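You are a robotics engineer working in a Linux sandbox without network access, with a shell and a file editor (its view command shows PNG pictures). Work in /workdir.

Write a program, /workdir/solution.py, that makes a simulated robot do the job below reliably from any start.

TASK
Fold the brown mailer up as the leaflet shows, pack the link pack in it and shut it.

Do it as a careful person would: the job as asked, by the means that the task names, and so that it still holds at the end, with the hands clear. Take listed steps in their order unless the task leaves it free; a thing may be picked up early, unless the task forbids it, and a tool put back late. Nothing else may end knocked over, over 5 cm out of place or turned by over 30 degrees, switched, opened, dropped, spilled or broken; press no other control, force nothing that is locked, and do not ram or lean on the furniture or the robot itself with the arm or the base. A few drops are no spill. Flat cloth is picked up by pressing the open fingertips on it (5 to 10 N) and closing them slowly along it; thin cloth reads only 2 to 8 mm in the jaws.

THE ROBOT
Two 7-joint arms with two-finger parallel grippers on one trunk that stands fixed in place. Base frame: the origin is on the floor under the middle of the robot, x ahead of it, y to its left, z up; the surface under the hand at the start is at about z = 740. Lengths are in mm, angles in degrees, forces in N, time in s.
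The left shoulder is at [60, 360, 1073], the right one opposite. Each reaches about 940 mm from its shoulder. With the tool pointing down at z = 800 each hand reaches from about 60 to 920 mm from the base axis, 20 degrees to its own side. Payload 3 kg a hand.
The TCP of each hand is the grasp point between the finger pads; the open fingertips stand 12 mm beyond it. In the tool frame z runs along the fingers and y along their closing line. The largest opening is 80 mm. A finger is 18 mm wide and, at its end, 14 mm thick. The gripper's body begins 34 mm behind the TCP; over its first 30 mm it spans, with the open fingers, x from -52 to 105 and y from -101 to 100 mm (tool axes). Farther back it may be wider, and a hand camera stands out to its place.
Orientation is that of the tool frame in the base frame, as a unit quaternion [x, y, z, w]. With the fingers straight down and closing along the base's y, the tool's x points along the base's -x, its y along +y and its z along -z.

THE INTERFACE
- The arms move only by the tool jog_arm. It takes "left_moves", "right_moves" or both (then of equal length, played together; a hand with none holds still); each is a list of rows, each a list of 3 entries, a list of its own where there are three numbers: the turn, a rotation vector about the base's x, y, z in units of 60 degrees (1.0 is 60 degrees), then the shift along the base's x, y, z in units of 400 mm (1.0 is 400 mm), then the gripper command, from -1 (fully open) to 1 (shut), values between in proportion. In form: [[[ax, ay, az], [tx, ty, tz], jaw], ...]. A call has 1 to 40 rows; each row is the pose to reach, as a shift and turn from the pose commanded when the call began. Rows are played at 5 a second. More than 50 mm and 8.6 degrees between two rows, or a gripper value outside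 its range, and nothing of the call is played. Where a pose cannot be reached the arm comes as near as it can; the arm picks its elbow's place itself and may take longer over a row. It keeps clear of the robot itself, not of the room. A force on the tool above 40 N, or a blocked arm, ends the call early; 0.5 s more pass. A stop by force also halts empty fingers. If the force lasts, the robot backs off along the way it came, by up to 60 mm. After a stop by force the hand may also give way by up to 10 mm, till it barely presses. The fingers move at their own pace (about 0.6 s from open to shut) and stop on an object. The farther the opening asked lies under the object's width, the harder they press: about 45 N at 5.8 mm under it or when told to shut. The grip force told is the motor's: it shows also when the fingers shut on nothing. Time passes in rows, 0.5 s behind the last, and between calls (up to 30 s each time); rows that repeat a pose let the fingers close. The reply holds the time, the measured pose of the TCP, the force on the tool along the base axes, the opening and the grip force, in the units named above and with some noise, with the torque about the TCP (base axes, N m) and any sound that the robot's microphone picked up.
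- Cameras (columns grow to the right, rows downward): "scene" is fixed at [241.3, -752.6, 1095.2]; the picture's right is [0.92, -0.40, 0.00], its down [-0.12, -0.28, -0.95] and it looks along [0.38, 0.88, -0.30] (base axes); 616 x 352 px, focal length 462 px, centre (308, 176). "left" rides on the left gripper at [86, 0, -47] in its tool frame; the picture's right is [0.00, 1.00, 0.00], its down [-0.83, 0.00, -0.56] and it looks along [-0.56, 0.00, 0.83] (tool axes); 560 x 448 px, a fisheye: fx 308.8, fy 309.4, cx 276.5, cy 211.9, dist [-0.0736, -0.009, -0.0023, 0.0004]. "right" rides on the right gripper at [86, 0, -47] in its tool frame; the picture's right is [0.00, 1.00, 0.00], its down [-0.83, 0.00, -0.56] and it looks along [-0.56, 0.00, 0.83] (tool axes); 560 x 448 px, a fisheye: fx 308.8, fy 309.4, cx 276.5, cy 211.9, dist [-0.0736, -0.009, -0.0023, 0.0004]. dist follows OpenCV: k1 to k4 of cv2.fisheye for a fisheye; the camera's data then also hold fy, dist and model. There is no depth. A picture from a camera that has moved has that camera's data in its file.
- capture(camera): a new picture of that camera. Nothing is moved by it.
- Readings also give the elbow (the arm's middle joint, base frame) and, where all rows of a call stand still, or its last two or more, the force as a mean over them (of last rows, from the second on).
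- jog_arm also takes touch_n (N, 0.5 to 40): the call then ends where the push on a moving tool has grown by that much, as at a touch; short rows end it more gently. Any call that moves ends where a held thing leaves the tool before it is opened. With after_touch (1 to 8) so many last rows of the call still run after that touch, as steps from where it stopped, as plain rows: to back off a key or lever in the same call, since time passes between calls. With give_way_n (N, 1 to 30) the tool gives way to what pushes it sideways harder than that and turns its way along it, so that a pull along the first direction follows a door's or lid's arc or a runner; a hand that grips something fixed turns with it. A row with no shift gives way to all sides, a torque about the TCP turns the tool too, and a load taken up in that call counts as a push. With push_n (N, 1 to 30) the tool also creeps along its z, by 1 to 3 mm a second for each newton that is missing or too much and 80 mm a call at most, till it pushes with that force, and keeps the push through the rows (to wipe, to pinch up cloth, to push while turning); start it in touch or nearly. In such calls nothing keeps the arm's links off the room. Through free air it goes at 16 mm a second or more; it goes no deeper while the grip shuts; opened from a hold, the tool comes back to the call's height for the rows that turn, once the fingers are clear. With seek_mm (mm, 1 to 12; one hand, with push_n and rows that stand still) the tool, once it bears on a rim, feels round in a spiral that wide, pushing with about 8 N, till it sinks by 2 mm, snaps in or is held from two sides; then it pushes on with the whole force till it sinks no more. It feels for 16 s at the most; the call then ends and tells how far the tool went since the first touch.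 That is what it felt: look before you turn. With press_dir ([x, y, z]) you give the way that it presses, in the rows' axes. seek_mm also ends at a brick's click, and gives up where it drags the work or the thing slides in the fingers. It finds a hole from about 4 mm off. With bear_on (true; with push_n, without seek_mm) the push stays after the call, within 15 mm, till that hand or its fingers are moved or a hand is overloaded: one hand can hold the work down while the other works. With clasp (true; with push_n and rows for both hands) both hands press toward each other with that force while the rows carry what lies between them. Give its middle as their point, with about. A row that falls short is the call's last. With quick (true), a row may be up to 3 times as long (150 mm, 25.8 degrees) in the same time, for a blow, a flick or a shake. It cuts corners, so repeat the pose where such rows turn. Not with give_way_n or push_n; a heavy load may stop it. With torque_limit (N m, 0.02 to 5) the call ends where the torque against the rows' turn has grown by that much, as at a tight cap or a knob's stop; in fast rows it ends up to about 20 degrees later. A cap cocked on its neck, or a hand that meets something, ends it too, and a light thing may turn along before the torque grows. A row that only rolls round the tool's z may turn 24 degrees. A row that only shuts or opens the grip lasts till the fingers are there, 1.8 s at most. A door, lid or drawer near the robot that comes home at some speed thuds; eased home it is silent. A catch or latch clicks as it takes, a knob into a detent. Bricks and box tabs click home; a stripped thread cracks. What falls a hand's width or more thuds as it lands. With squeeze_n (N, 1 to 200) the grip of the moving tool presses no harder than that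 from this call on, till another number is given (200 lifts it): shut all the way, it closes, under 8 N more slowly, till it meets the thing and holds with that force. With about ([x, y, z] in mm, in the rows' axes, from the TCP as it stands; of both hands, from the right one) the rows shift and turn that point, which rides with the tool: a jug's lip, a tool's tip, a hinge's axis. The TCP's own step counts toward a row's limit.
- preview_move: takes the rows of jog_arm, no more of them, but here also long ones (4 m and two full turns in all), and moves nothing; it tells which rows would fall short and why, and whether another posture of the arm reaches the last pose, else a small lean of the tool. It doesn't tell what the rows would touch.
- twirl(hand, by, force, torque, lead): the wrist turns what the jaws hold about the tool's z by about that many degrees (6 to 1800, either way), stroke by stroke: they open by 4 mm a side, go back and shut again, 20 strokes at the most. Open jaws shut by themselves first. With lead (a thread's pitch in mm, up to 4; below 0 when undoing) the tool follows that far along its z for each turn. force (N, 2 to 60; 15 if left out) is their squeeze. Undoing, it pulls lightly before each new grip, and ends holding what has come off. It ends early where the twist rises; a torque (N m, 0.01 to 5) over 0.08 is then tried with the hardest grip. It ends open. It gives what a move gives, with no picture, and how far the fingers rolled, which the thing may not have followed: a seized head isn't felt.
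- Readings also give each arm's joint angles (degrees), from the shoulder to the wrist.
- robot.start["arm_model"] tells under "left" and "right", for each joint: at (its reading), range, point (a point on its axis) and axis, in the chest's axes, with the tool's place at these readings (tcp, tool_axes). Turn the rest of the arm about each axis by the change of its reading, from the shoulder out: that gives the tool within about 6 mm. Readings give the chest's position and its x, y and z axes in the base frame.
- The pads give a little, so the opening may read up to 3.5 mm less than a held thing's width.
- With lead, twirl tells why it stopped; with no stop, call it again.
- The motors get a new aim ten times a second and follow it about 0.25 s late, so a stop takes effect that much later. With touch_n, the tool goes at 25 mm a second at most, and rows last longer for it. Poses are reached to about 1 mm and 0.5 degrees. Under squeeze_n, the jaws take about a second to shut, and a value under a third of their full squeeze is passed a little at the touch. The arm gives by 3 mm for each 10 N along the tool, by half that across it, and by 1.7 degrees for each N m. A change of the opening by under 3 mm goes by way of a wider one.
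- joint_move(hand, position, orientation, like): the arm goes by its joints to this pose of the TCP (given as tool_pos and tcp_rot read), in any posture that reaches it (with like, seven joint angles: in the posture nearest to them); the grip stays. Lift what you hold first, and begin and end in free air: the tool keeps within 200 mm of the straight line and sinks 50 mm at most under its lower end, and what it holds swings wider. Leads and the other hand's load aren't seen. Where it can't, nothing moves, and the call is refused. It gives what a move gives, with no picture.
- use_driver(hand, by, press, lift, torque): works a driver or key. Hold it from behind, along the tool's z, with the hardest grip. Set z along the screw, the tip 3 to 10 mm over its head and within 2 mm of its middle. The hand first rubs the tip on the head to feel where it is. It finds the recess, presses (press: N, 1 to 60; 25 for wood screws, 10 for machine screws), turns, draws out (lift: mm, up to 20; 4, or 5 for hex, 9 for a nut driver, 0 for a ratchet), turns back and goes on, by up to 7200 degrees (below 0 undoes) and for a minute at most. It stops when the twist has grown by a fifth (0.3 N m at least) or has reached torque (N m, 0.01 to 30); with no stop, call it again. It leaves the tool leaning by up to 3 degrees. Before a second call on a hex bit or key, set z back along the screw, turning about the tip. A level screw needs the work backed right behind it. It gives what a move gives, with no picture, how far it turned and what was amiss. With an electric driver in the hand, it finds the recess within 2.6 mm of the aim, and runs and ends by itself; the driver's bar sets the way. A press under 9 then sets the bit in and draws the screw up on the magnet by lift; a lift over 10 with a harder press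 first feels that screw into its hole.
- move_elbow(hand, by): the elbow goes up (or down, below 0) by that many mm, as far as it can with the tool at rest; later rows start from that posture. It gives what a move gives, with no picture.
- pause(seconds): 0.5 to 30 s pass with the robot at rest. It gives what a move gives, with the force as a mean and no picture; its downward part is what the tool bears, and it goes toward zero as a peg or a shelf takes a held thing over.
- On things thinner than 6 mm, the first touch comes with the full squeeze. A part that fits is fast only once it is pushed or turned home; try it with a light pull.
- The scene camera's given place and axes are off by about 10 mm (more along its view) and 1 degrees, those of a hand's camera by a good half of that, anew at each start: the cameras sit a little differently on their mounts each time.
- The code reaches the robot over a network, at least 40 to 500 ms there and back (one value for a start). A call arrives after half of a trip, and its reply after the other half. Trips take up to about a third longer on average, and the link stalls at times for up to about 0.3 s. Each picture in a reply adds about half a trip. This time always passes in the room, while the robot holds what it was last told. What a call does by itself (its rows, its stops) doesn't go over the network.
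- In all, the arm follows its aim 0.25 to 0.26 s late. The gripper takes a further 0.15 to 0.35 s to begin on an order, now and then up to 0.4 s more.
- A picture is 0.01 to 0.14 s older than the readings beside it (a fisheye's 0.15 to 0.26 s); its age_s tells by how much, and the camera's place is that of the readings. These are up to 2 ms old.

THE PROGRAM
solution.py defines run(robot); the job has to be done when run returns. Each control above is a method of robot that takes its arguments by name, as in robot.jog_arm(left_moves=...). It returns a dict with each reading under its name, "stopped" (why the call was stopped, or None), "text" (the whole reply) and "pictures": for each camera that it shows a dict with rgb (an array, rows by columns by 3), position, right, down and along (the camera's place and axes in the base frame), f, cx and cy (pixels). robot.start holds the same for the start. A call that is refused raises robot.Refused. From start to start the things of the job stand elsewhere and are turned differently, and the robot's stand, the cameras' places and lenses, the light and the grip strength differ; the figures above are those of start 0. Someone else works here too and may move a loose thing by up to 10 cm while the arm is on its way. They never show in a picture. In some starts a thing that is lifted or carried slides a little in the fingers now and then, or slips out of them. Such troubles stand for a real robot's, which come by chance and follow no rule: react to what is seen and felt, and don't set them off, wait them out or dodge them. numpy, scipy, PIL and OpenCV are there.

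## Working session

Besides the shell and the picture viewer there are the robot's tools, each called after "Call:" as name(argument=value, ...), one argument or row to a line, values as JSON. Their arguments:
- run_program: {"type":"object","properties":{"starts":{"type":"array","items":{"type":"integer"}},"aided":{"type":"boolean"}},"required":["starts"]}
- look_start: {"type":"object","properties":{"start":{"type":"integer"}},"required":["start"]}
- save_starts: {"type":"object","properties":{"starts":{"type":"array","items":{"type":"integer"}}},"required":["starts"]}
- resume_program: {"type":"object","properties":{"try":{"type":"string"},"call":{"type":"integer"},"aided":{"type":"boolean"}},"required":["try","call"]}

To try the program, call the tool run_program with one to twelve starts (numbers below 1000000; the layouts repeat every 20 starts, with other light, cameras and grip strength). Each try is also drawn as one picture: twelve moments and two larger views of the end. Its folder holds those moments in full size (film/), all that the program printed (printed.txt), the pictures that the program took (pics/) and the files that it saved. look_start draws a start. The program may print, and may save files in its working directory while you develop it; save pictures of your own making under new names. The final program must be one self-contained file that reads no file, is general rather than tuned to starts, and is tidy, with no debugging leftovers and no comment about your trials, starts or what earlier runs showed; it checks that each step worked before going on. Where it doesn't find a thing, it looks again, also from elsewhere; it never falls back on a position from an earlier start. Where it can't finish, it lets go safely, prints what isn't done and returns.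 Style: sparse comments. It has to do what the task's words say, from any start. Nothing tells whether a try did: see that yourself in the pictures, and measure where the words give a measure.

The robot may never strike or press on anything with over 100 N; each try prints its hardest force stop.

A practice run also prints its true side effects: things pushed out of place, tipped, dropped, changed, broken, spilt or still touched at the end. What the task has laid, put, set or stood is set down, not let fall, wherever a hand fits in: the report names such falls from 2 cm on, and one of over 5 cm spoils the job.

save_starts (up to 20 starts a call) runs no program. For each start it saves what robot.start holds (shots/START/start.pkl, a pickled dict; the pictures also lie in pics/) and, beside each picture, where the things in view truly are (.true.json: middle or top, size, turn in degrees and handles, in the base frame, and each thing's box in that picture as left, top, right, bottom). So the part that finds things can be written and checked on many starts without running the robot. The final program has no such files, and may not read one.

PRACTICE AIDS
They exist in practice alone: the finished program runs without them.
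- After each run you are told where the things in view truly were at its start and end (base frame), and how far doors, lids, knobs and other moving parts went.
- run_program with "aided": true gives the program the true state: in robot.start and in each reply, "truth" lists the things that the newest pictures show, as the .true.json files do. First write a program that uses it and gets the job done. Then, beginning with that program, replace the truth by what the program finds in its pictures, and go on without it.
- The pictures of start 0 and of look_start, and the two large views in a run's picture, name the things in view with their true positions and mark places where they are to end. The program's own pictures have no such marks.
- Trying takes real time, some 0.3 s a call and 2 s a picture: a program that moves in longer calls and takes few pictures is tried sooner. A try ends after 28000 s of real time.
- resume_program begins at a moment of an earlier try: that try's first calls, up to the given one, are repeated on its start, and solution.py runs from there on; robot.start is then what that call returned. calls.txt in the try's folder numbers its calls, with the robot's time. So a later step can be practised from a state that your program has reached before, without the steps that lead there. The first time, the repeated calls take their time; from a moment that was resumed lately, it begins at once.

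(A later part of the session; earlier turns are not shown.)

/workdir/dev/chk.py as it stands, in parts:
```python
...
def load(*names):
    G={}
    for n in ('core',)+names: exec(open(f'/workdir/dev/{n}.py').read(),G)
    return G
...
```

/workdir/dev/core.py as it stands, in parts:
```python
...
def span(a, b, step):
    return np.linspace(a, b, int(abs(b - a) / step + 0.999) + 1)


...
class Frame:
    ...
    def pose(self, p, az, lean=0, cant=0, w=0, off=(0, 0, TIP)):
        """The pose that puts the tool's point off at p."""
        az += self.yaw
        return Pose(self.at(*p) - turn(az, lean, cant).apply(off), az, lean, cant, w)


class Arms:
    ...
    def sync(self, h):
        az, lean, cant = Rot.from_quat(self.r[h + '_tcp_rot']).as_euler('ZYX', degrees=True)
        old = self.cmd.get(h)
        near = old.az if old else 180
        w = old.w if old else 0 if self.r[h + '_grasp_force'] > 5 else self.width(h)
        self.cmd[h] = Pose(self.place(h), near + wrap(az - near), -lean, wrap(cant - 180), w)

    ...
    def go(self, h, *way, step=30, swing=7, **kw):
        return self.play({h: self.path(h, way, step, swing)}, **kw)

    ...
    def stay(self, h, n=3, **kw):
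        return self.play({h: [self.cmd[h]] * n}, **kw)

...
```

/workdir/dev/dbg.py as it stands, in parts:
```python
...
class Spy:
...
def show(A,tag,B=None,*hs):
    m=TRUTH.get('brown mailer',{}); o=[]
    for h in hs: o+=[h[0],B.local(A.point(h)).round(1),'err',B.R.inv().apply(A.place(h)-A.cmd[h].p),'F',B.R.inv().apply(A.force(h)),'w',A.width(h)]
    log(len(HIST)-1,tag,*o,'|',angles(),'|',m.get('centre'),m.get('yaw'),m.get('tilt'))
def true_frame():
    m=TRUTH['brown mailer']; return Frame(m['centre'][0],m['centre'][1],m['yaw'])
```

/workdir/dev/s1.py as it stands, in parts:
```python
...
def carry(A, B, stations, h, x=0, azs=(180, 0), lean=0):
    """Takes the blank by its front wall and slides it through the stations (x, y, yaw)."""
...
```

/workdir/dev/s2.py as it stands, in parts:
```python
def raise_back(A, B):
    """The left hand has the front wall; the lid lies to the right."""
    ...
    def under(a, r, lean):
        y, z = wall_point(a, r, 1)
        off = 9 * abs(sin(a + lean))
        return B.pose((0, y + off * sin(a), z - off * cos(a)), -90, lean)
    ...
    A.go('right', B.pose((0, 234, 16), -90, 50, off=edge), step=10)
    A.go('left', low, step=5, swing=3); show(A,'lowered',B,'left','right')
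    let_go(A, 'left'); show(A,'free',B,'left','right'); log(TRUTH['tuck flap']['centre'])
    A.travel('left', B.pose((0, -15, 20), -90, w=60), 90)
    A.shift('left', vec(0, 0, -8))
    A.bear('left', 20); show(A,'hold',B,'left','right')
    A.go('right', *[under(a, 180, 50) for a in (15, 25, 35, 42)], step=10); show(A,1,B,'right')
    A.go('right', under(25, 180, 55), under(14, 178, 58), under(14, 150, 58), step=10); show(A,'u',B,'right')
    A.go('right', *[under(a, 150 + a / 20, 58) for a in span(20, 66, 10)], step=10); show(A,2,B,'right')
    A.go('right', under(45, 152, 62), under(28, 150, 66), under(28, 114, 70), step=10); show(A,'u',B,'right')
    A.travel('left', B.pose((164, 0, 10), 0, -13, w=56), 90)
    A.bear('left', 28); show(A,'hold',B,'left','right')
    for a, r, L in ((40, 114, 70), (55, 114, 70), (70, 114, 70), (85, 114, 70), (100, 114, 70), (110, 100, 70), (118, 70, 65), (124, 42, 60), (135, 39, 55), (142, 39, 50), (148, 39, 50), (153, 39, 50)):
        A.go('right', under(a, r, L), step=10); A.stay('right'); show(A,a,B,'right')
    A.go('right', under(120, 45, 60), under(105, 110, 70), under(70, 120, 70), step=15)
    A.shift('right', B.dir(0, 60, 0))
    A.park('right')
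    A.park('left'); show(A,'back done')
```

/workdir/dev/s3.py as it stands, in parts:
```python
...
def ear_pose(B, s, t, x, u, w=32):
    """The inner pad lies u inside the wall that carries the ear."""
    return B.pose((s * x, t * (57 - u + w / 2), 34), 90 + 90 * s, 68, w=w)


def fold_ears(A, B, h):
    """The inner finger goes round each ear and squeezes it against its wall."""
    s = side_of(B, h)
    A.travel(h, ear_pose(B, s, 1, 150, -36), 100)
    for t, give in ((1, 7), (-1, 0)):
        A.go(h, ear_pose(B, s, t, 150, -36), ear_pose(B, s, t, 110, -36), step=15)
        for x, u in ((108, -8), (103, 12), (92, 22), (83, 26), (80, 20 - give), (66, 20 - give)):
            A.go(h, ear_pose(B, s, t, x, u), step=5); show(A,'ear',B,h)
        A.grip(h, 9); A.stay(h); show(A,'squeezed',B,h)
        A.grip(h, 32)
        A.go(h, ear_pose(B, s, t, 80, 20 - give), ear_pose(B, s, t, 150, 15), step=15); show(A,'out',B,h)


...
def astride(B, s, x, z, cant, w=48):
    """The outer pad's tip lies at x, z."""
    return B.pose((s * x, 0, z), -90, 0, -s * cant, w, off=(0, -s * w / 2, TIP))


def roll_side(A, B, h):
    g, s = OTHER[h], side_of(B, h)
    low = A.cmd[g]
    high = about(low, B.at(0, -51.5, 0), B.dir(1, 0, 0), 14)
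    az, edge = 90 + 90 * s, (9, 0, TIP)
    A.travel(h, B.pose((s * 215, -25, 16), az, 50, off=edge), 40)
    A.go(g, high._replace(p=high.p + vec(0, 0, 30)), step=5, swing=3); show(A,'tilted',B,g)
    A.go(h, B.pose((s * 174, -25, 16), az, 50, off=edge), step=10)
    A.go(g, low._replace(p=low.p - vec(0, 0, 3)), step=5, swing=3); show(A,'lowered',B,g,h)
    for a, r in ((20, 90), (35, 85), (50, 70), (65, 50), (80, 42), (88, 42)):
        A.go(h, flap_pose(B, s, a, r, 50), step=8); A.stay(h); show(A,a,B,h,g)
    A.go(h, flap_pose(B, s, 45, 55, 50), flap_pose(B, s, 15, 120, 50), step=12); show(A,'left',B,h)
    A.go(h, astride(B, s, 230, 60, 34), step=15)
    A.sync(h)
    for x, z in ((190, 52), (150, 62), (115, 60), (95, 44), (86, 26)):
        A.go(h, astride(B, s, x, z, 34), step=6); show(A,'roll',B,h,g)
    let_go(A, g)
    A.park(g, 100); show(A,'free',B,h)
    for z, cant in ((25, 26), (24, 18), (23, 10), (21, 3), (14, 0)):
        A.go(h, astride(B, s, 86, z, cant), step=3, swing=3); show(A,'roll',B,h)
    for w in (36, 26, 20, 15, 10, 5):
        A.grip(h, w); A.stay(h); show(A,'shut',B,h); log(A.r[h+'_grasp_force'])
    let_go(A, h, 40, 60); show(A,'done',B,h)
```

```bash
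cd /workdir; ./lg | sed -E 's/err \[[^]]*\] //g' | cut -c1-230; ./clr - 15
```

```text
4 pinch l [-48.8, -56.3, 25.9] F [1.3, -0.9, -0.2] w 3.2 | bw=76 fw=79 lfe=-2 rfe=-2 tf=-15 | [470.0, -71.0, 742.0] -179.0 0
5 carried l [-48.3, -54.9, 27.7] F [-0.9, -0.3, -0.2] w 3.2 | bw=74 fw=78 lfe=-2 rfe=-2 tf=-15 | [471.0, -60.0, 743.0] -90.0 1
8 ear r [107.7, 79.5, 34.3] F [1.6, 1.1, 0.1] w 31.7 | bw=90 fw=79 lfe=-2 rbe=10 rfe=-2 tf=-15 | [470.0, -61.0, 742.0] -90.0 1
9 ear r [103.9, 61.1, 35.0] F [2.6, 3.9, 2.0] w 31.3 | bw=98 fw=80 lfe=-2 rbe=36 rfe=-2 row=-3 rwt=2 tf=-15 | [470.0, -61.0, 744.0] -90.0 1
10 ear r [98.4, 53.4, 35.7] F [11.3, 7.6, 1.7] w 30.4 | bw=100 fw=81 lfe=-2 rbe=42 rfe=-2 row=-7 rwt=5 tf=-15 | [468.0, -59.0, 744.0] -91.0 1
11 ear r [93.1, 50.9, 36.1] F [18.4, 9.1, 3.9] w 30.3 | bw=100 fw=81 lfe=-2 low=2 rbe=46 rfe=-2 row=-9 rwt=6 tf=-15 | [467.0, -57.0, 744.0] -90.0 2
12 ear r [79.9, 58.9, 33.7] F [1.3, -0.6, -0.1] w 31.8 | bw=90 fw=78 lfe=-2 rbe=106 rfe=-2 tf=-15 | [472.0, -59.0, 743.0] -89.0 1
13 ear r [65.2, 59.1, 34.2] F [0.7, -0.4, 0.9] w 31.9 | bw=73 fw=78 lfe=-2 rbe=132 rfe=-2 tf=-15 | [472.0, -60.0, 743.0] -90.0 1
15 squeezed r [65.4, 59.0, 34.4] F [-0.5, -0.8, 2.1] w 8.3 | bw=80 fw=78 lfe=-2 rbe=172 rfe=-2 tf=-15 | [471.0, -60.0, 742.0] -90.0 1
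17 out r [149.1, 57.1, 33.5] F [-0.2, -0.4, -0.6] w 31.6 | bw=73 fw=78 lfe=-2 rbe=95 rfe=-2 tf=-15 | [471.0, -61.0, 743.0] -90.0 1
19 ear r [107.2, -83.1, 34.2] F [0.1, -0.6, -0.2] w 31.5 | bw=73 fw=78 lfe=-2 rbe=95 rfe=10 tf=-15 | [472.0, -60.0, 743.0] -90.0 1
20 ear r [102.5, -62.2, 34.6] F [0.2, -2.1, 0.0] w 31.4 | bw=73 fw=78 lfe=-2 rbe=95 rfe=51 tf=-15 | [472.0, -60.0, 743.0] -89.0 1
21 ear r [91.5, -52.4, 34.3] F [1.0, -0.8, 0.0] w 31.5 | bw=73 fw=78 lfe=-2 rbe=95 rfe=78 tf=-15 | [472.0, -60.0, 743.0] -89.0 1
22 ear r [82.7, -48.7, 34.7] F [1.3, -1.2, 0.5] w 31.5 | bw=73 fw=78 lfe=-2 rbe=95 rfe=94 tf=-15 | [472.0, -60.0, 743.0] -90.0 1
23 ear r [79.9, -54.2, 34.2] F [1.1, 0.2, -0.5] w 31.7 | bw=72 fw=78 lfe=-2 rbe=95 rfe=105 tf=-15 | [470.0, -61.0, 743.0] -90.0 1
24 ear r [65.4, -54.6, 34.7] F [0.2, 0.7, 0.4] w 31.6 | bw=72 fw=78 lfe=-2 rbe=95 rfe=136 tf=-15 | [471.0, -61.0, 743.0] -90.0 1
26 squeezed r [65.1, -54.1, 34.6] F [-0.4, -1.5, 1.3] w 9.6 | bw=71 fw=79 lfe=-2 rbe=95 rfe=166 tf=-15 | [471.0, -60.0, 742.0] -90.0 1
28 out r [150.0, -58.8, 35.9] F [0.4, -1.1, 0.2] w 31.5 | bw=71 fw=78 lfe=-2 rbe=95 rfe=94 tf=-15 | [471.0, -60.0, 742.0] -90.0 1
29 end | bw=71 fw=78 lfe=-2 rbe=95 rfe=94 tf=-15 | [471.0, -60.0, 742.0] -90.0 1
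32 tilted l [-48.3, -61.5, 55.6] F [0.3, -0.4, -1.2] w 2.5 | bw=71 fw=55 lfe=-2 rbe=95 rfe=94 tf=-15 | [470.0, -60.0, 764.0] -90.0 11
34 lowered l [-48.4, -55.5, 25.6] F [-0.4, -1.8, 6.1] w 2.5 r [178.9, -24.4, 8.4] F [0.0, 0.7, 0.1] w 0.2 | bw=70 fw=79 lfe=-2 rbe=95 rfe=94 riw=4 row=9 rwt=4 tf=-15 | [472.0, -60.0, 742.0] -90.0 0
36 20 r [171.4, -23.4, 23.0] F [5.0, 0.2, -0.1] w 0.2 l [-48.8, -55.4, 25.7] F [-0.1, -1.5, 6.2] w 2.5 | bw=70 fw=79 lfe=-2 rbe=95 rfe=94 riw=11 row=11 rwt=12 tf=-15 | [472.0, -59.0, 741.0] -90.0 0
38 35 r [158.5, -24.5, 41.2] F [1.5, -0.0, 0.4] w 0.2 l [-49.2, -55.0, 25.8] F [-1.8, -1.5, 5.6] w 2.5 | bw=70 fw=79 lfe=-2 rbe=95 rfe=94 riw=7 row=28 rwt=9 tf=-15 | [472.0, -59.0, 742.0] -90.0 0
40 50 r [135.2, -23.3, 47.7] F [0.7, 0.8, -0.7] w 0.2 l [-49.1, -54.9, 25.8] F [-1.7, -0.5, 6.2] w 2.5 | bw=70 fw=79 lfe=-2 rbe=95 rfe=94 riw=5 row=47 rwt=6 tf=-15 | [473.0, -59.0, 742.0] -89.0 0
42 65 r [113.0, -23.7, 43.4] F [2.3, 0.2, 1.6] w 0.2 l [-49.2, -54.9, 25.8] F [-2.0, -0.2, 5.7] w 2.5 | bw=70 fw=79 lfe=-2 rbe=95 rfe=94 row=64 tf=-15 | [473.0, -59.0, 741.0] -90.0 0
44 80 r [98.2, -24.1, 41.8] F [1.6, -1.8, 3.1] w 0.2 l [-49.2, -54.9, 25.8] F [-1.2, -0.6, 5.1] w 2.5 | bw=70 fw=79 lfe=-2 rbe=95 rfe=94 row=79 tf=-15 | [473.0, -59.0, 741.0] -90.0 0
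46 88 r [92.2, -24.1, 42.7] F [1.9, -0.0, 1.9] w 0.2 l [-49.2, -54.9, 25.8] F [-1.7, -0.5, 5.3] w 2.5 | bw=70 fw=79 lfe=-2 rbe=95 rfe=94 row=86 tf=-15 | [473.0, -59.0, 741.0] -90.0 0
47 left r [200.7, -23.7, 23.5] F [0.4, 0.4, -0.5] w 0.2 | bw=70 fw=79 lfe=-2 rbe=95 rfe=94 row=44 tf=-15 | [472.0, -59.0, 741.0] -90.0 0
49 roll r [170.5, -0.8, 64.5] F [-0.8, 0.0, 0.3] w 48.3 l [-48.9, -55.0, 25.6] F [-0.2, -0.4, 4.3] w 2.5 | bw=70 fw=79 lfe=-2 rbe=95 rfe=94 row=44 tf=-15 | [472.0, -59.0, 742.0] -90.0 0
50 roll r [130.9, -0.1, 74.5] F [-0.7, 0.5, -0.1] w 48.3 l [-48.8, -55.0, 25.6] F [-1.2, 0.5, 5.0] w 2.5 | bw=70 fw=79 lfe=-2 rbe=95 rfe=94 row=44 tf=-15 | [472.0, -59.0, 742.0] -90.0 0
51 roll r [96.8, 0.1, 72.7] F [1.0, -0.2, 0.6] w 48.1 l [-48.7, -55.1, 25.5] F [-1.0, -0.2, 5.8] w 2.5 | bw=70 fw=79 lfe=-2 rbe=95 rfe=94 row=60 tf=-15 | [472.0, -59.0, 742.0] -90.0 0
52 roll r [78.5, 0.9, 60.8] F [3.8, -0.1, 7.1] w 48.0 l [-48.7, -55.1, 25.4] F [-0.1, -0.6, 7.8] w 2.5 | bw=70 fw=79 lfe=-2 rbe=98 rfe=105 riw=-26 row=93 rwt=-19 tf=-15 | [472.0, -59.0, 741.0] -90.0 0
53 roll r [74.9, 3.0, 43.4] F [18.1, 0.3, 10.0] w 48.0 l [-52.2, -55.5, 25.5] F [-8.9, -4.2, 2.9] w 2.7 | bw=69 fw=77 lfe=-2 rbe=128 rfe=157 riw=-91 row=101 rwt=13 tf=-15 | [473.0, -55.0, 741.0] -89.0 0
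58 free r [66.7, 0.4, 39.8] F [1.5, -0.1, 0.6] w 48.0 | bw=68 fw=76 lfe=-2 rbe=95 rfe=94 riw=-43 row=57 tf=-15 | [475.0, -19.0, 741.0] -90.0 0
59 roll r [65.1, -0.1, 36.1] F [0.3, -0.3, 0.5] w 48.3 | bw=68 fw=76 lfe=-2 rbe=95 rfe=94 riw=-44 row=60 tf=-15 | [475.0, -18.0, 741.0] -91.0 0
60 roll r [64.1, 0.3, 31.3] F [1.0, 1.1, 0.2] w 48.3 | bw=68 fw=76 lfe=-2 rbe=95 rfe=94 riw=-47 row=63 tf=-15 | [474.0, -16.0, 741.0] -91.0 0
61 roll r [63.5, 0.7, 27.8] F [0.3, 0.4, -0.2] w 48.3 | bw=68 fw=76 lfe=-2 rbe=95 rfe=94 riw=-48 row=66 tf=-15 | [474.0, -13.0, 741.0] -91.0 0
62 roll r [63.7, 1.8, 24.5] F [0.8, 3.3, 3.5] w 48.0 | bw=68 fw=84 lfe=-2 rbe=95 rfe=94 riw=-52 row=70 tf=-15 | [472.0, -13.0, 741.0] -91.0 0
63 roll r [61.1, 2.4, 21.2] F [-1.6, 0.6, 14.5] w 48.8 | bw=73 fw=90 lfe=-2 rbe=98 rfe=97 riw=-60 row=76 rwt=-2 tf=-15 | [472.0, -13.0, 741.0] -91.0 0
65 shut r [59.2, 2.1, 21.3] F [-4.1, 0.7, 14.1] w 38.4 | bw=73 fw=90 lfe=-2 rbe=101 rfe=100 riw=-77 row=89 tf=-15 | [471.0, -18.0, 741.0] -90.0 0
8.1
67 shut r [58.6, 2.0, 21.3] F [-6.2, -1.4, 13.6] w 34.0 | bw=72 fw=89 lfe=-2 rbe=103 rfe=101 riw=-106 row=91 rwt=27 tf=-15 | [471.0, -20.0, 741.0] -90.0 0
26.2
69 shut r [58.6, 2.0, 21.3] F [-7.1, -0.4, 13.6] w 34.0 | bw=72 fw=89 lfe=-2 rbe=103 rfe=102 riw=-109 row=91 rwt=30 tf=-15 | [471.0, -21.0, 741.0] -90.0 0
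25.0
71 shut r [58.2, 2.2, 21.2] F [-7.8, 2.5, 12.9] w 32.5 | bw=72 fw=89 lfe=-2 rbe=103 rfe=102 riw=-120 row=91 rwt=41 tf=-15 | [471.0, -21.0, 741.0] -90.0 0
26.9
73 shut r [58.5, 2.0, 21.2] F [-7.3, 1.8, 13.4] w 31.9 | bw=72 fw=89 lfe=-2 rbe=103 rfe=102 riw=-122 row=91 rwt=45 tf=-15 | [471.0, -21.0, 741.0] -90.0 0
26.1
75 shut r [58.6, 1.9, 21.2] F [-5.9, 0.5, 13.5] w 31.8 | bw=72 fw=89 lfe=-2 rbe=103 rfe=102 riw=-124 row=91 rwt=46 tf=-15 | [471.0, -22.0, 741.0] -90.0 0
25.8
77 done r [62.9, -0.2, 74.1] F [-0.2, 0.3, 0.1] w 40.2 | bw=68 fw=77 lfe=-2 rbe=95 rfe=94 riw=-65 row=63 rwt=25 tf=-15 | [470.0, -10.0, 755.0] -91.0 6
11:L:body-left lid wing -2.2; 11:L:body-lid -2.4; 11:L:body-tuck flap -0.3; 12:R:cam-right lid wing 0.6; 13:R:body-right lid wing 2.3; 16:R:bbox-right wall top 2.4; 16.5:R:bbox-right inner wall 0.6; 25:R:bbox-right outer wall 4.7; 33:R:bbox-t:table 4.1; 54:L:cam-left front ear -3.7; 63:R:body-right inner wall 0.2
```

View /workdir/runs/033_start16/film.png

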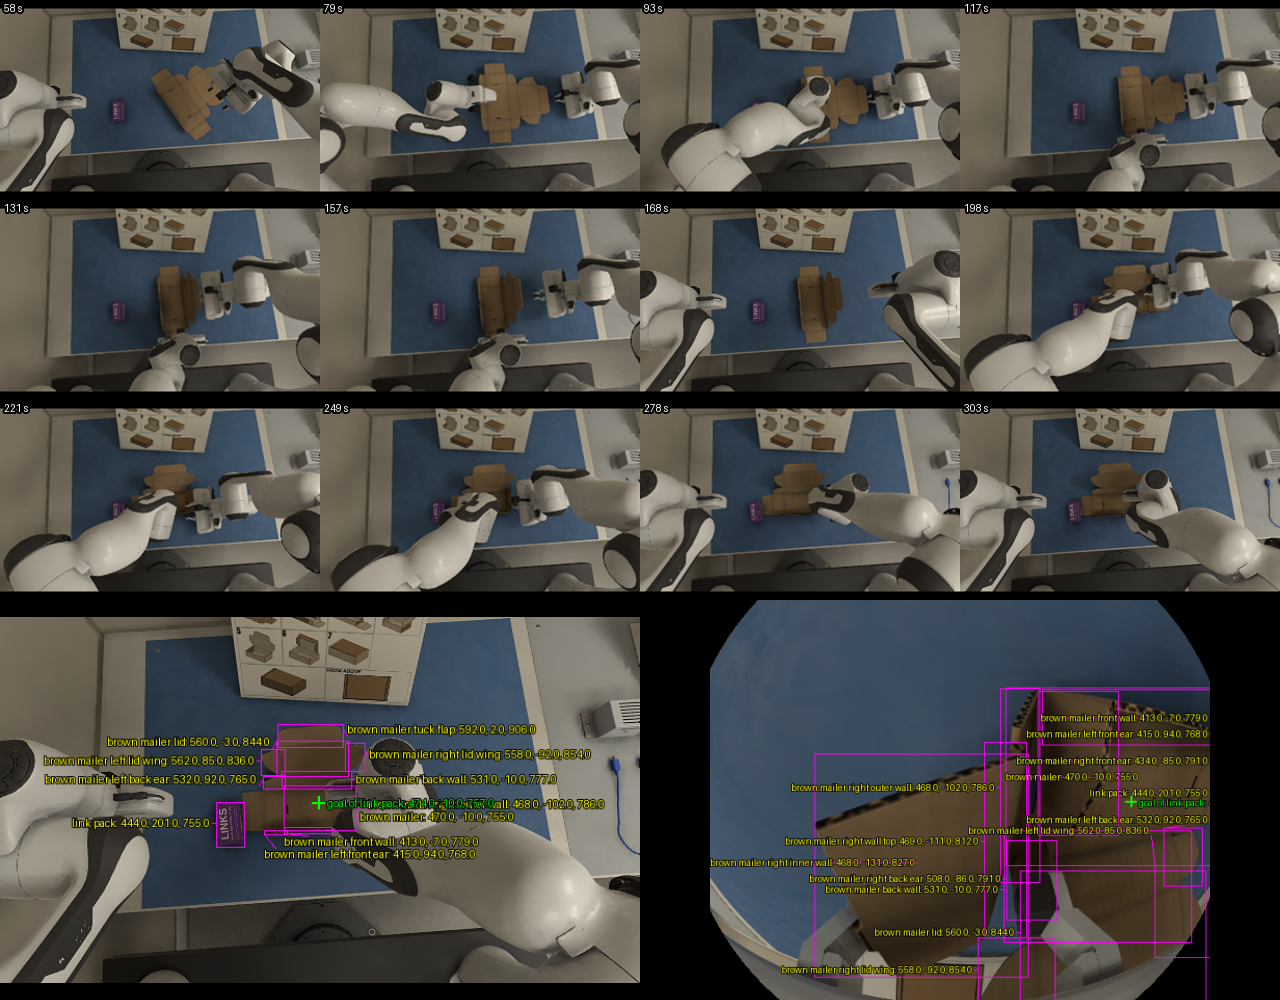

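```bash
cd /workdir; sed -E 's/err \[[^]]*\] //g' runs/032_start16/log.txt | cut -c1-220 | sed -n '1,27p;50,90p'; ls runs/032_start16; grep -n "def astride" -A32 runs/032_start16/solution.py 2>/dev/null | head -60
```

```text
4 pinch l [-0.5, -54.2, 21.3] F [-0.7, 0.9, 0.3] w 3.2 | fw=79 lfe=-2 rfe=-2 | [468.0, -109.0, 742.0] -149.0 0
5 carried l [-0.9, -54.6, 21.5] F [1.6, -0.1, 3.0] w 3.2 | fw=79 lfe=-2 rfe=-2 | [468.0, -91.0, 742.0] -180.0 0
9 tilted l [-1.2, -63.4, 66.7] F [0.1, -0.3, -0.5] w 3.2 | fw=50 lfe=-2 rfe=-2 | [467.0, -90.0, 786.0] 180.0 4
[467.0, -309.0, 770.0]
11 lowered l [-2.0, -54.3, 21.8] F [0.6, -1.7, 4.0] w 3.3 r [-0.0, 239.9, 9.1] F [-0.5, 0.3, -0.3] w 0.1 | fw=81 lfe=-2 rfe=-2 | [469.0, -91.0, 744.0] -180.0 3
13 free l [-1.3, -63.6, 64.7] F [-0.7, 0.3, 0.4] w 35.7 r [-0.1, 239.8, 9.0] F [-0.6, -0.1, -0.8] w 0.1 | fw=77 lfe=-2 rfe=-2 | [469.0, -91.0, 744.0] -180.0 3
[469.0, -310.0, 761.0]
18 hold l [0.8, -14.3, 2.6] F [6.1, -5.8, 20.5] w 60.2 r [0.2, 239.8, 9.3] F [-0.6, 0.1, -0.4] w 0.1 | bw=4 fw=77 lfe=-2 l=3 rfe=-2 | [469.0, -88.0, 741.0] -180.0 0
19 1 r [0.8, 192.2, 114.2] F [0.5, 1.6, -0.3] w 0.1 | bw=32 fw=77 lfe=-2 l=12 rfe=-2 tf=3 | [469.0, -89.0, 741.0] -180.0 0
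20 u r [0.3, 199.1, 27.4] F [0.5, 0.8, -0.5] w 0.1 | bw=16 fw=77 lfe=-2 l=3 rfe=-2 tf=2 | [469.0, -89.0, 741.0] -180.0 0
21 2 r [0.5, 121.1, 138.4] F [0.2, 1.0, -0.3] w 0.1 | bw=58 fw=77 lfe=-2 l=11 rfe=-2 tf=2 | [469.0, -89.0, 741.0] -180.0 0
  STOP 22 stopped in row 13 (right hand): the force on the tool passed its limit at 40 N (the readings are from after the stop); the command
22 u r [0.8, 185.3, 59.6] F [-0.5, 0.2, 0.2] w 14.1 | bw=26 fw=77 lfe=-2 rfe=-2 | [469.0, -88.0, 741.0] -180.0 0
26 hold l [161.5, 1.3, 4.5] F [1.6, -6.7, 27.5] w 56.1 r [0.9, 185.1, 59.8] F [1.2, 0.2, 0.1] w 0.0 | bw=26 fw=77 lfe=-2 rfe=-2 | [469.0, -88.0, 742.0] -180.0 0
28 40 r [0.4, 145.1, 67.2] F [0.4, -0.0, -0.4] w 0.0 | bw=37 fw=77 lfe=-2 l=3 rfe=-2 | [469.0, -88.0, 742.0] -180.0 0
30 55 r [0.3, 124.2, 89.1] F [0.8, 0.4, 0.6] w 0.0 | bw=50 fw=77 lfe=-2 l=6 rfe=-2 row=-2 | [469.0, -88.0, 744.0] -180.0 0
32 70 r [0.6, 97.6, 106.3] F [0.6, 1.4, -2.1] w 0.1 | bw=64 fw=77 lfe=-2 l=8 rfe=-2 riw=2 row=-2 | [469.0, -88.0, 745.0] -180.0 1
34 85 r [0.7, 65.6, 114.6] F [-0.2, 0.4, -0.6] w 0.0 | bw=80 fw=77 lfe=-2 l=8 rfe=-2 riw=2 row=-2 | [469.0, -88.0, 745.0] -180.0 1
36 100 r [0.5, 34.8, 114.5] F [-0.5, 1.9, -0.5] w 0.0 | bw=95 fw=77 lfe=-2 l=7 rfe=-2 | [469.0, -87.0, 744.0] -180.0 1
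38 110 r [1.6, 19.6, 96.3] F [0.2, 1.4, 1.5] w 0.0 | bw=105 fw=77 lfe=-2 l=6 rfe=-2 | [469.0, -87.0, 742.0] -180.0 0
40 118 r [-0.1, 21.3, 64.8] F [-0.4, 2.1, 1.7] w 0.0 | bw=114 fw=77 lfe=-2 l=3 rfe=-2 | [469.0, -87.0, 742.0] -180.0 0
42 124 r [-0.0, 30.3, 38.2] F [0.2, 2.7, 0.1] w 0.0 | bw=119 fw=77 lfe=-2 rfe=-2 | [469.0, -87.0, 742.0] -180.0 0
44 135 r [0.5, 26.4, 32.9] F [-0.2, 2.3, 4.3] w 0.0 | bw=129 fw=77 lfe=-2 rfe=-2 | [469.0, -87.0, 741.0] -180.0 0
46 142 r [0.4, 23.8, 29.7] F [-0.1, 3.3, 2.9] w 0.0 | bw=135 fw=77 lfe=-2 rfe=-2 | [469.0, -87.0, 741.0] -180.0 0
48 148 r [0.4, 22.2, 27.9] F [-1.6, 5.0, 7.0] w 0.0 | bw=139 fw=77 lbe=-6 lfe=-2 rbe=-6 rfe=-2 | [469.0, -87.0, 741.0] -180.0 0
50 153 r [0.3, 20.9, 26.9] F [3.1, 5.3, 9.4] w 0.0 | bw=142 fw=77 lbe=-13 lfe=-2 rbe=-13 rfe=-2 | [469.0, -87.0, 741.0] -180.0 0
58 back done | bw=81 fw=77 lfe=-2 rfe=-2 | [469.0, -87.0, 742.0] -180.0 0
107 roll r [64.7, 0.4, 37.7] F [2.4, -0.8, 0.9] w 42.7 l [-47.8, -56.0, 26.5] F [-1.7, -0.7, 6.3] w 2.6 | bw=67 fw=79 lfe=-2 rbe=93 rfe=92 riw=78 row=90 rwt=29 | [469.0, -60.0, 741.0] -90.0 0
  STOP 109 stopped in row 2 (right hand): the held thing left the tool; the commanded pose is now the measured one
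109 roll r [65.4, 0.9, 38.1] F [-0.0, -1.4, 2.1] w 53.7 l [-48.1, -55.7, 26.6] F [-0.5, 0.4, -1.6] w 2.6 | bw=67 fw=79 lfe=-2 rbe=88 rfe=92 riw=75 row=88 rwt=28 | [469.0, -59.0, 742.0] -89.0 0
111 roll r [65.7, 0.8, 37.7] F [2.8, -1.5, 2.1] w 35.8 l [-48.3, -55.3, 26.7] F [-2.4, 0.1, 0.4] w 2.6 | bw=67 fw=79 lfe=-2 rbe=96 rfe=99 riw=84 row=92 rwt=28 | [469.0, -58.0, 742.0] -89.0 0
113 roll r [67.6, 1.0, 37.0] F [6.9, 1.3, -0.5] w 26.4 l [-49.4, -55.5, 26.8] F [-6.5, -0.8, 0.2] w 2.6 | bw=67 fw=79 lfe=-2 rbe=99 rfe=107 riw=99 row=93 rwt=26 | [470.0, -57.0, 742.0] -89.0 0
115 roll r [71.3, 1.0, 35.4] F [4.8, 1.5, 3.6] w 21.2 l [-49.5, -55.5, 26.6] F [-6.3, -1.0, 0.2] w 2.6 | bw=67 fw=79 lfe=-2 rbe=92 rfe=92 riw=114 row=91 rwt=25 | [469.0, -57.0, 741.0] -89.0 0
calls.txt
film
film.png
hist.pkl
log.txt
pics
printed.txt
solution.py
401:def astride(B, s, inner, cant, outer=85):
402-    """The inner pad's tip at inner (x, z), the outer pad's tip at x = outer."""
403-    w = (outer - inner[0]) / cos(cant)
404-    return B.pose((s * (inner[0] + outer) / 2, 0, inner[1] - w / 2 * sin(cant)), -90, 0, -s * cant, w)
405-
406-
407-def roll_way(B, s):
408-    return [astride(B, s, (x, z), c, o) for x, z, c, o in (
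409-        (185, 66, 30, 228), (140, 72, 30, 183), (100, 86, 30, 143), (70, 84, 30, 113), (52, 70, 30, 95), (43, 53, 30, 85),
410-        (44, 43, 22, 85), (47, 34, 12, 85), (53, 27, 4, 85), (60, 22, 0, 85), (68, 19, 0, 85))]
411-
412-
413-def roll_side(A, B, h):
414-    g, s = OTHER[h], side_of(B, h)
415-    low = A.cmd[g]
416-    high = about(low, B.at(0, -51.5, 0), B.dir(1, 0, 0), 14)
417-    az, edge = 90 + 90 * s, (9, 0, TIP)
418-    A.travel(h, B.pose((s * 215, -25, 16), az, 50, off=edge), 40)
419-    A.go(g, high._replace(p=high.p + vec(0, 0, 30)), step=5, swing=3); show(A,'tilted',B,g)
420-    A.go(h, B.pose((s * 174, -25, 16), az, 50, off=edge), step=10)
421-    A.go(g, low._replace(p=low.p - vec(0, 0, 3)), step=5, swing=3); show(A,'lowered',B,g,h)
422-    for a, r in ((20, 90), (35, 85), (50, 70), (65, 50), (80, 42), (88, 42)):
423-        A.go(h, flap_pose(B, s, a, r, 50), step=8); A.stay(h); show(A,a,B,h,g)
424-    A.go(h, flap_pose(B, s, 45, 55, 50), flap_pose(B, s, 15, 120, 50), step=12); show(A,'left',B,h)
425-    way = roll_way(B, s)
426-    A.go(h, way[0]._replace(p=way[0].p + B.dir(s * 20, 0, 20)), step=15)
427-    A.sync(h)
428-    for q in way:
429-        A.go(h, q, step=6, swing=3); A.stay(h); show(A,'roll',B,h,g)
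430-def run(robot):
431-    A=Arms(Spy(robot)); A.robot.capture(camera='scene'); B=true_frame()
432-    B=carry(A,B,[(B.c[0],-90,B.yaw),(B.c[0],-90,180)],'left')
433-    raise_back(A,B); A.robot.capture(camera='scene'); B=true_frame()
```

```bash
cd /workdir; cat clr; ./clr 032 40 20 24; python3 - <<'E'
import pickle,numpy as np
H=pickle.load(open('runs/032_start16/hist.pkl','rb'))
for i in (21,22):
    r=H[i]; print(i,r['right_tool_pos'],r['right_tcp_rot'],r['right_joint angles'],r['right_elbow'],r['right_grip_width'],r['time'],r.get('stopped'))
print(np.round([[*a,*b,c] for a,b,c in H[22]['kw']['right_moves']],3))
E
```

```text
#!/usr/bin/env python3
# clr RUN|- [lim] [from] [to]: closest hand-hand and non-finger hand-card/table approaches, also along the rows
import sys,glob; sys.path.insert(0,'/workdir/dev')
from model import *
run=sorted(glob.glob('/workdir/runs/*'))[-1] if sys.argv[1]=='-' else glob.glob('/workdir/runs/'+sys.argv[1]+'*')[0]
lim=float(sys.argv[2]) if len(sys.argv)>2 else 15
lo=int(sys.argv[3]) if len(sys.argv)>3 else 0; hi=int(sys.argv[4]) if len(sys.argv)>4 else 9999
H=pickle.load(open(run+'/hist.pkl','rb')); ang={}; best={}
def note(S,i,card=True):
    for d,a,b in S.dists('L','R',lim)+[x for x in S.dists(('L','R'),('c','t') if card else 't',lim/2) if x[1][2]!='f']:
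        if d<best.get((a,b),(99,))[0]: best[a,b]=(d,i)
for i,r in enumerate(H):
    if lo<=i<=hi and i and r['tag']=='jog_arm' and 'kw' in r:
        o=H[i-1]
        for h in AM:
            rows=r['kw'].get(h+'_moves') or []; q=o[h+'_joint angles']
            far=max([np.linalg.norm(w[1])*400 for w in rows]+[0])>60
            for w in rows[:-1] if far else []:
                p=np.array(o[h+'_tool_pos'])+np.array(w[1])*400; R=Rot.from_rotvec(np.array(w[0])*60,degrees=True)*Rot.from_quat(o[h+'_tcp_rot'])
                q,e=ik(h,p,R,q,15); S.hand(h,p,R,40*(1-w[2]),q); note(S,i-.5)
    S=from_hist(r,ang)
    if lo<=i<=hi: note(S,i)
print('; '.join(f'{i}:{a}-{b.replace("c:","")} {d}' for (a,b),(d,i) in sorted(best.items(),key=lambda x:x[1][1])))
19.5:R:cam-tuck flap 16.9; 20:R:bbox-t:table 12.6; 20:R:body-tuck flap 1.5
21 [466.5, -221.5, 884.9] [0.619, 0.619, 0.344, -0.341] [-2.0, 8.4, 2.7, 146.8, 75.8, 60.5, 28.6] [188.0, -361.7, 1373.5] 0.1 109.3 None
22 [466.2, -286.6, 804.5] [0.592, 0.592, 0.387, -0.386] [-10.1, 27.0, -1.9, 138.7, 73.0, 70.7, 14.6] [275.0, -402.1, 1318.6] 14.1 112.6 stopped in row 13 (right hand): the force on the tool passed its limit at 40 N (the readings are from after the stop); the commanded pose is now the measured one
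[[ 0.011  0.     0.     0.    -0.019 -0.015  1.   ]
 [ 0.022 -0.     0.     0.    -0.037 -0.031  1.   ]
 [ 0.033  0.     0.     0.    -0.056 -0.046  1.   ]
 [ 0.044  0.     0.     0.    -0.074 -0.061  1.   ]
 [ 0.056  0.     0.     0.    -0.093 -0.077  1.   ]
 [ 0.067  0.     0.     0.    -0.111 -0.092  1.   ]
 [ 0.08   0.     0.     0.    -0.123 -0.112  1.   ]
 [ 0.093 -0.     0.     0.    -0.134 -0.132  1.   ]
 [ 0.107  0.     0.     0.    -0.146 -0.152  1.   ]
 [ 0.12   0.     0.     0.    -0.158 -0.172  1.   ]
 [ 0.133 -0.    -0.     0.    -0.169 -0.192  1.   ]
 [ 0.15   0.     0.     0.    -0.149 -0.203  1.   ]
 [ 0.167  0.     0.     0.    -0.13  -0.214  1.   ]
 [ 0.183 -0.    -0.     0.    -0.11  -0.225  1.   ]
 [ 0.2   -0.     0.     0.    -0.09  -0.236  1.   ]]
```

```bash
cd /workdir; python3 - <<'E'
import re
s=open('dev/s2.py').read()
s=s.replace("""span(20, 66, 10)], step=10)""","""span(20, 80, 10)], step=10)""")
s=s.replace("""A.go('right', under(45, 152, 62), under(28, 150, 66), under(28, 114, 70), step=10); show(A,'u',B,'right')""",
"""A.go('right', under(55, 154, 60), under(35, 154, 64), B.pose((0, 200, 40), -90, 68), B.pose((0, 157, 42), -90, 70), step=10); show(A,'u',B,'right')""")
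s=s.replace("""    for a, r, L in ((40, 114, 70), (55, 114, 70), (70, 114, 70), (85, 114, 70), (100, 114, 70), (110, 100, 70), (118, 70, 65), (124, 42, 60), (135, 39, 55), (142, 39, 50), (148, 39, 50), (153, 39, 50)):
        A.go('right', under(a, r, L), step=10); A.stay('right'); show(A,a,B,'right')
""","""    A.go('right', *[under(a, 114, 70) for a in span(40, 100, 15)], step=10); show(A,3,B,'right')
    A.go('right', *[under(*u) for u in ((110, 100, 70), (118, 70, 65), (124, 42, 60), (135, 39, 55))], step=10); show(A,4,B,'right')
    A.go('right', under(142, 39, 50), under(153, 39, 50), step=2); A.stay('right'); show(A,5,B,'right')
""")
open('dev/s2.py','w').write(s)
s=open('dev/s3.py').read()
s=s.replace("""        A.go(h, ear_pose(B, s, t, 150, -36), ear_pose(B, s, t, 110, -36), step=15)
        for x, u in ((108, -8), (103, 12), (92, 22), (83, 26), (80, 20 - give), (66, 20 - give)):""",
"""        A.go(h, ear_pose(B, s, t, 150, -36), ear_pose(B, s, t, 118, -36), step=15)
        for x, u in ((118, -10), (113, 9), (99, 23), (86, 27), (80, 20 - give), (66, 20 - give)):""")
s=s.replace("""    A.go(h, astride(B, s, 230, 60, 34), step=15)
    A.sync(h)
    for x, z in ((190, 52), (150, 62), (115, 60), (95, 44), (86, 26)):""","""    A.go(h, astride(B, s, 235, 36, 34), step=15)
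    A.sync(h)
    for x, z in ((180, 42), (140, 58), (110, 57), (92, 43), (86, 26)):""")
open('dev/s3.py','w').write(s)
E
cat > dev/e16.py <<'E'
def run(robot):
    A=Arms(Spy(robot)); A.robot.capture(camera='scene'); B=true_frame()
    B=carry(A,B,[(B.c[0],-90,B.yaw),(B.c[0],-90,180)],'left')
    raise_back(A,B); A.robot.capture(camera='scene'); B=true_frame()
    B=carry(A,B,[(B.c[0],-90,-90)],'left',-48,(180,),-25)
    fold_ears(A,B,'right'); A.robot.capture(camera='scene'); show(A,'end')
    roll_side(A,true_frame(),'right'); A.robot.capture(camera='scene'); A.robot.capture(camera='right')
E
./mk core dbg s1 s2 s3 e16
```

```text
(no output)
```

Call:
resume_program(
  try="032_start16",
  call=26,
  aided=true,
)

```text
start 16: the program ran to its end; ended at 288 s after 117 calls; force stops 0; side effects: none; picture: runs/034_start16/film.png
truly, at the start (base frame, mm): brown mailer middle [464.0, -106.0, 741.0], turned -148.0 degrees; link pack middle [446.0, 184.0, 755.0], turned -1.0 degrees; brown mailer inside top [466.0, -109.0, 743.0], turned -148.0 degrees; brown mailer right lid wing middle [468.0, -281.0, 741.0], turned to 0.0 degrees (shut 90.0, open 0.0); brown mailer tuck flap middle [580.0, -293.0, 741.0], turned to -0.0 degrees (shut 90.0, open 0.0); brown mailer lid middle [543.0, -233.0, 741.0], turned to -0.0 degrees (shut 90.0, open 0.0); brown mailer right back ear middle [416.0, -222.0, 741.0], turned to 0.0 degrees (shut 90.0, open 0.0); brown mailer back wall middle [504.0, -170.0, 741.0], turned to -0.0 degrees (shut 90.0, open 0.0); brown mailer left lid wing middle [619.0, -187.0, 741.0], turned to 0.0 degrees (shut 90.0, open 0.0); brown mailer right outer wall middle [373.0, -162.0, 741.0], turned to -0.0 degrees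 (shut 90.0, open 0.0); brown mailer right wall top middle [350.0, -177.0, 741.0], turned to -0.0 degrees (shut 90.0, open 0.0); brown mailer left back ear middle [590.0, -115.0, 741.0], turned to 0.0 degrees (shut 90.0, open 0.0); brown mailer right inner wall middle [327.0, -191.0, 741.0], turned to 0.0 degrees (shut 90.0, open 0.0); brown mailer left front ear middle [512.0, 11.0, 741.0], turned to -0.0 degrees (shut 90.0, open 0.0); brown mailer left outer wall middle [556.0, -49.0, 741.0], turned to -0.0 degrees (shut 90.0, open 0.0); brown mailer right front ear middle [339.0, -96.0, 741.0], turned to -0.0 degrees (shut 90.0, open 0.0)
truly, at the end (base frame, mm): brown mailer middle [468.0, -58.0, 741.0], turned -90.0 degrees; link pack middle [446.0, 184.0, 755.0], turned -1.0 degrees; brown mailer inside top [472.0, -58.0, 743.0], turned -90.0 degrees; brown mailer right inner wall middle [468.0, -152.0, 801.0], turned to 62.9 degrees (shut 90.0, open 0.0); brown mailer right wall top middle [468.0, -170.0, 784.0], turned to 25.7 degrees (shut 90.0, open 0.0); brown mailer right outer wall middle [468.0, -156.0, 761.0], turned to 53.9 degrees (shut 90.0, open 0.0); brown mailer right front ear middle [432.0, -141.0, 769.0], turned to 83.4 degrees (shut 90.0, open 0.0); brown mailer right back ear middle [506.0, -143.0, 770.0], turned to 77.0 degrees (shut 90.0, open 0.0); brown mailer right lid wing middle [550.0, -147.0, 836.0], turned to 0.2 degrees (shut 90.0, open 0.0); brown mailer front wall middle [411.0, -58.0, 765.0], turned to 76.9 degrees (shut 90.0, open 0.0); brown mailer lid middle [550.0, -58.0, 835.0], turned to -0.2 degrees (shut 90.0, open 0.0); brown mailer back wall middle [527.0, -58.0, 764.0], turned to 72.0 degrees (shut 90.0, open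 0.0); brown mailer tuck flap middle [571.0, -58.0, 901.0], turned to 1.0 degrees (shut 90.0, open 0.0); brown mailer left lid wing middle [550.0, 31.0, 836.0], turned to 0.0 degrees (shut 90.0, open 0.0); brown mailer left front ear middle [410.0, 44.0, 763.0], turned to -2.4 degrees (shut 90.0, open 0.0); brown mailer left back ear middle [527.0, 44.0, 763.0], turned to -2.0 degrees (shut 90.0, open 0.0)
truly, parts that move: brown mailer right lid wing turns from 90 (shut) to 0 (open) degrees: 0 at the start, 0 to 0.2 on the way, 0.2 at the end; brown mailer tuck flap turns from 90 (shut) to 0 (open) degrees: -0 at the start, -0 to 3.4 on the way, 1 at the end; brown mailer lid turns from 90 (shut) to 0 (open) degrees: -0 at the start, -0.2 to 13.2 on the way, -0.2 at the end; brown mailer right back ear turns from 90 (shut) to 0 (open) degrees: 0 at the start, -14.9 to 156.4 on the way, 77 at the end; brown mailer back wall turns from 90 (shut) to 0 (open) degrees: -0 at the start, -0 to 143.9 on the way, 72 at the end; brown mailer left lid wing turns from 90 (shut) to 0 (open) degrees: 0 at the start, 0 to 0 on the way, 0 at the end; brown mailer right outer wall turns from 90 (shut) to 0 (open) degrees: -0 at the start, -0.5 to 94.7 on the way, 53.9 at the end; brown mailer right wall top turns from 90 (shut) to 0 (open) degrees: -0 at the start, -0.5 to 66.5 on the way, 25.7 at the end
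```

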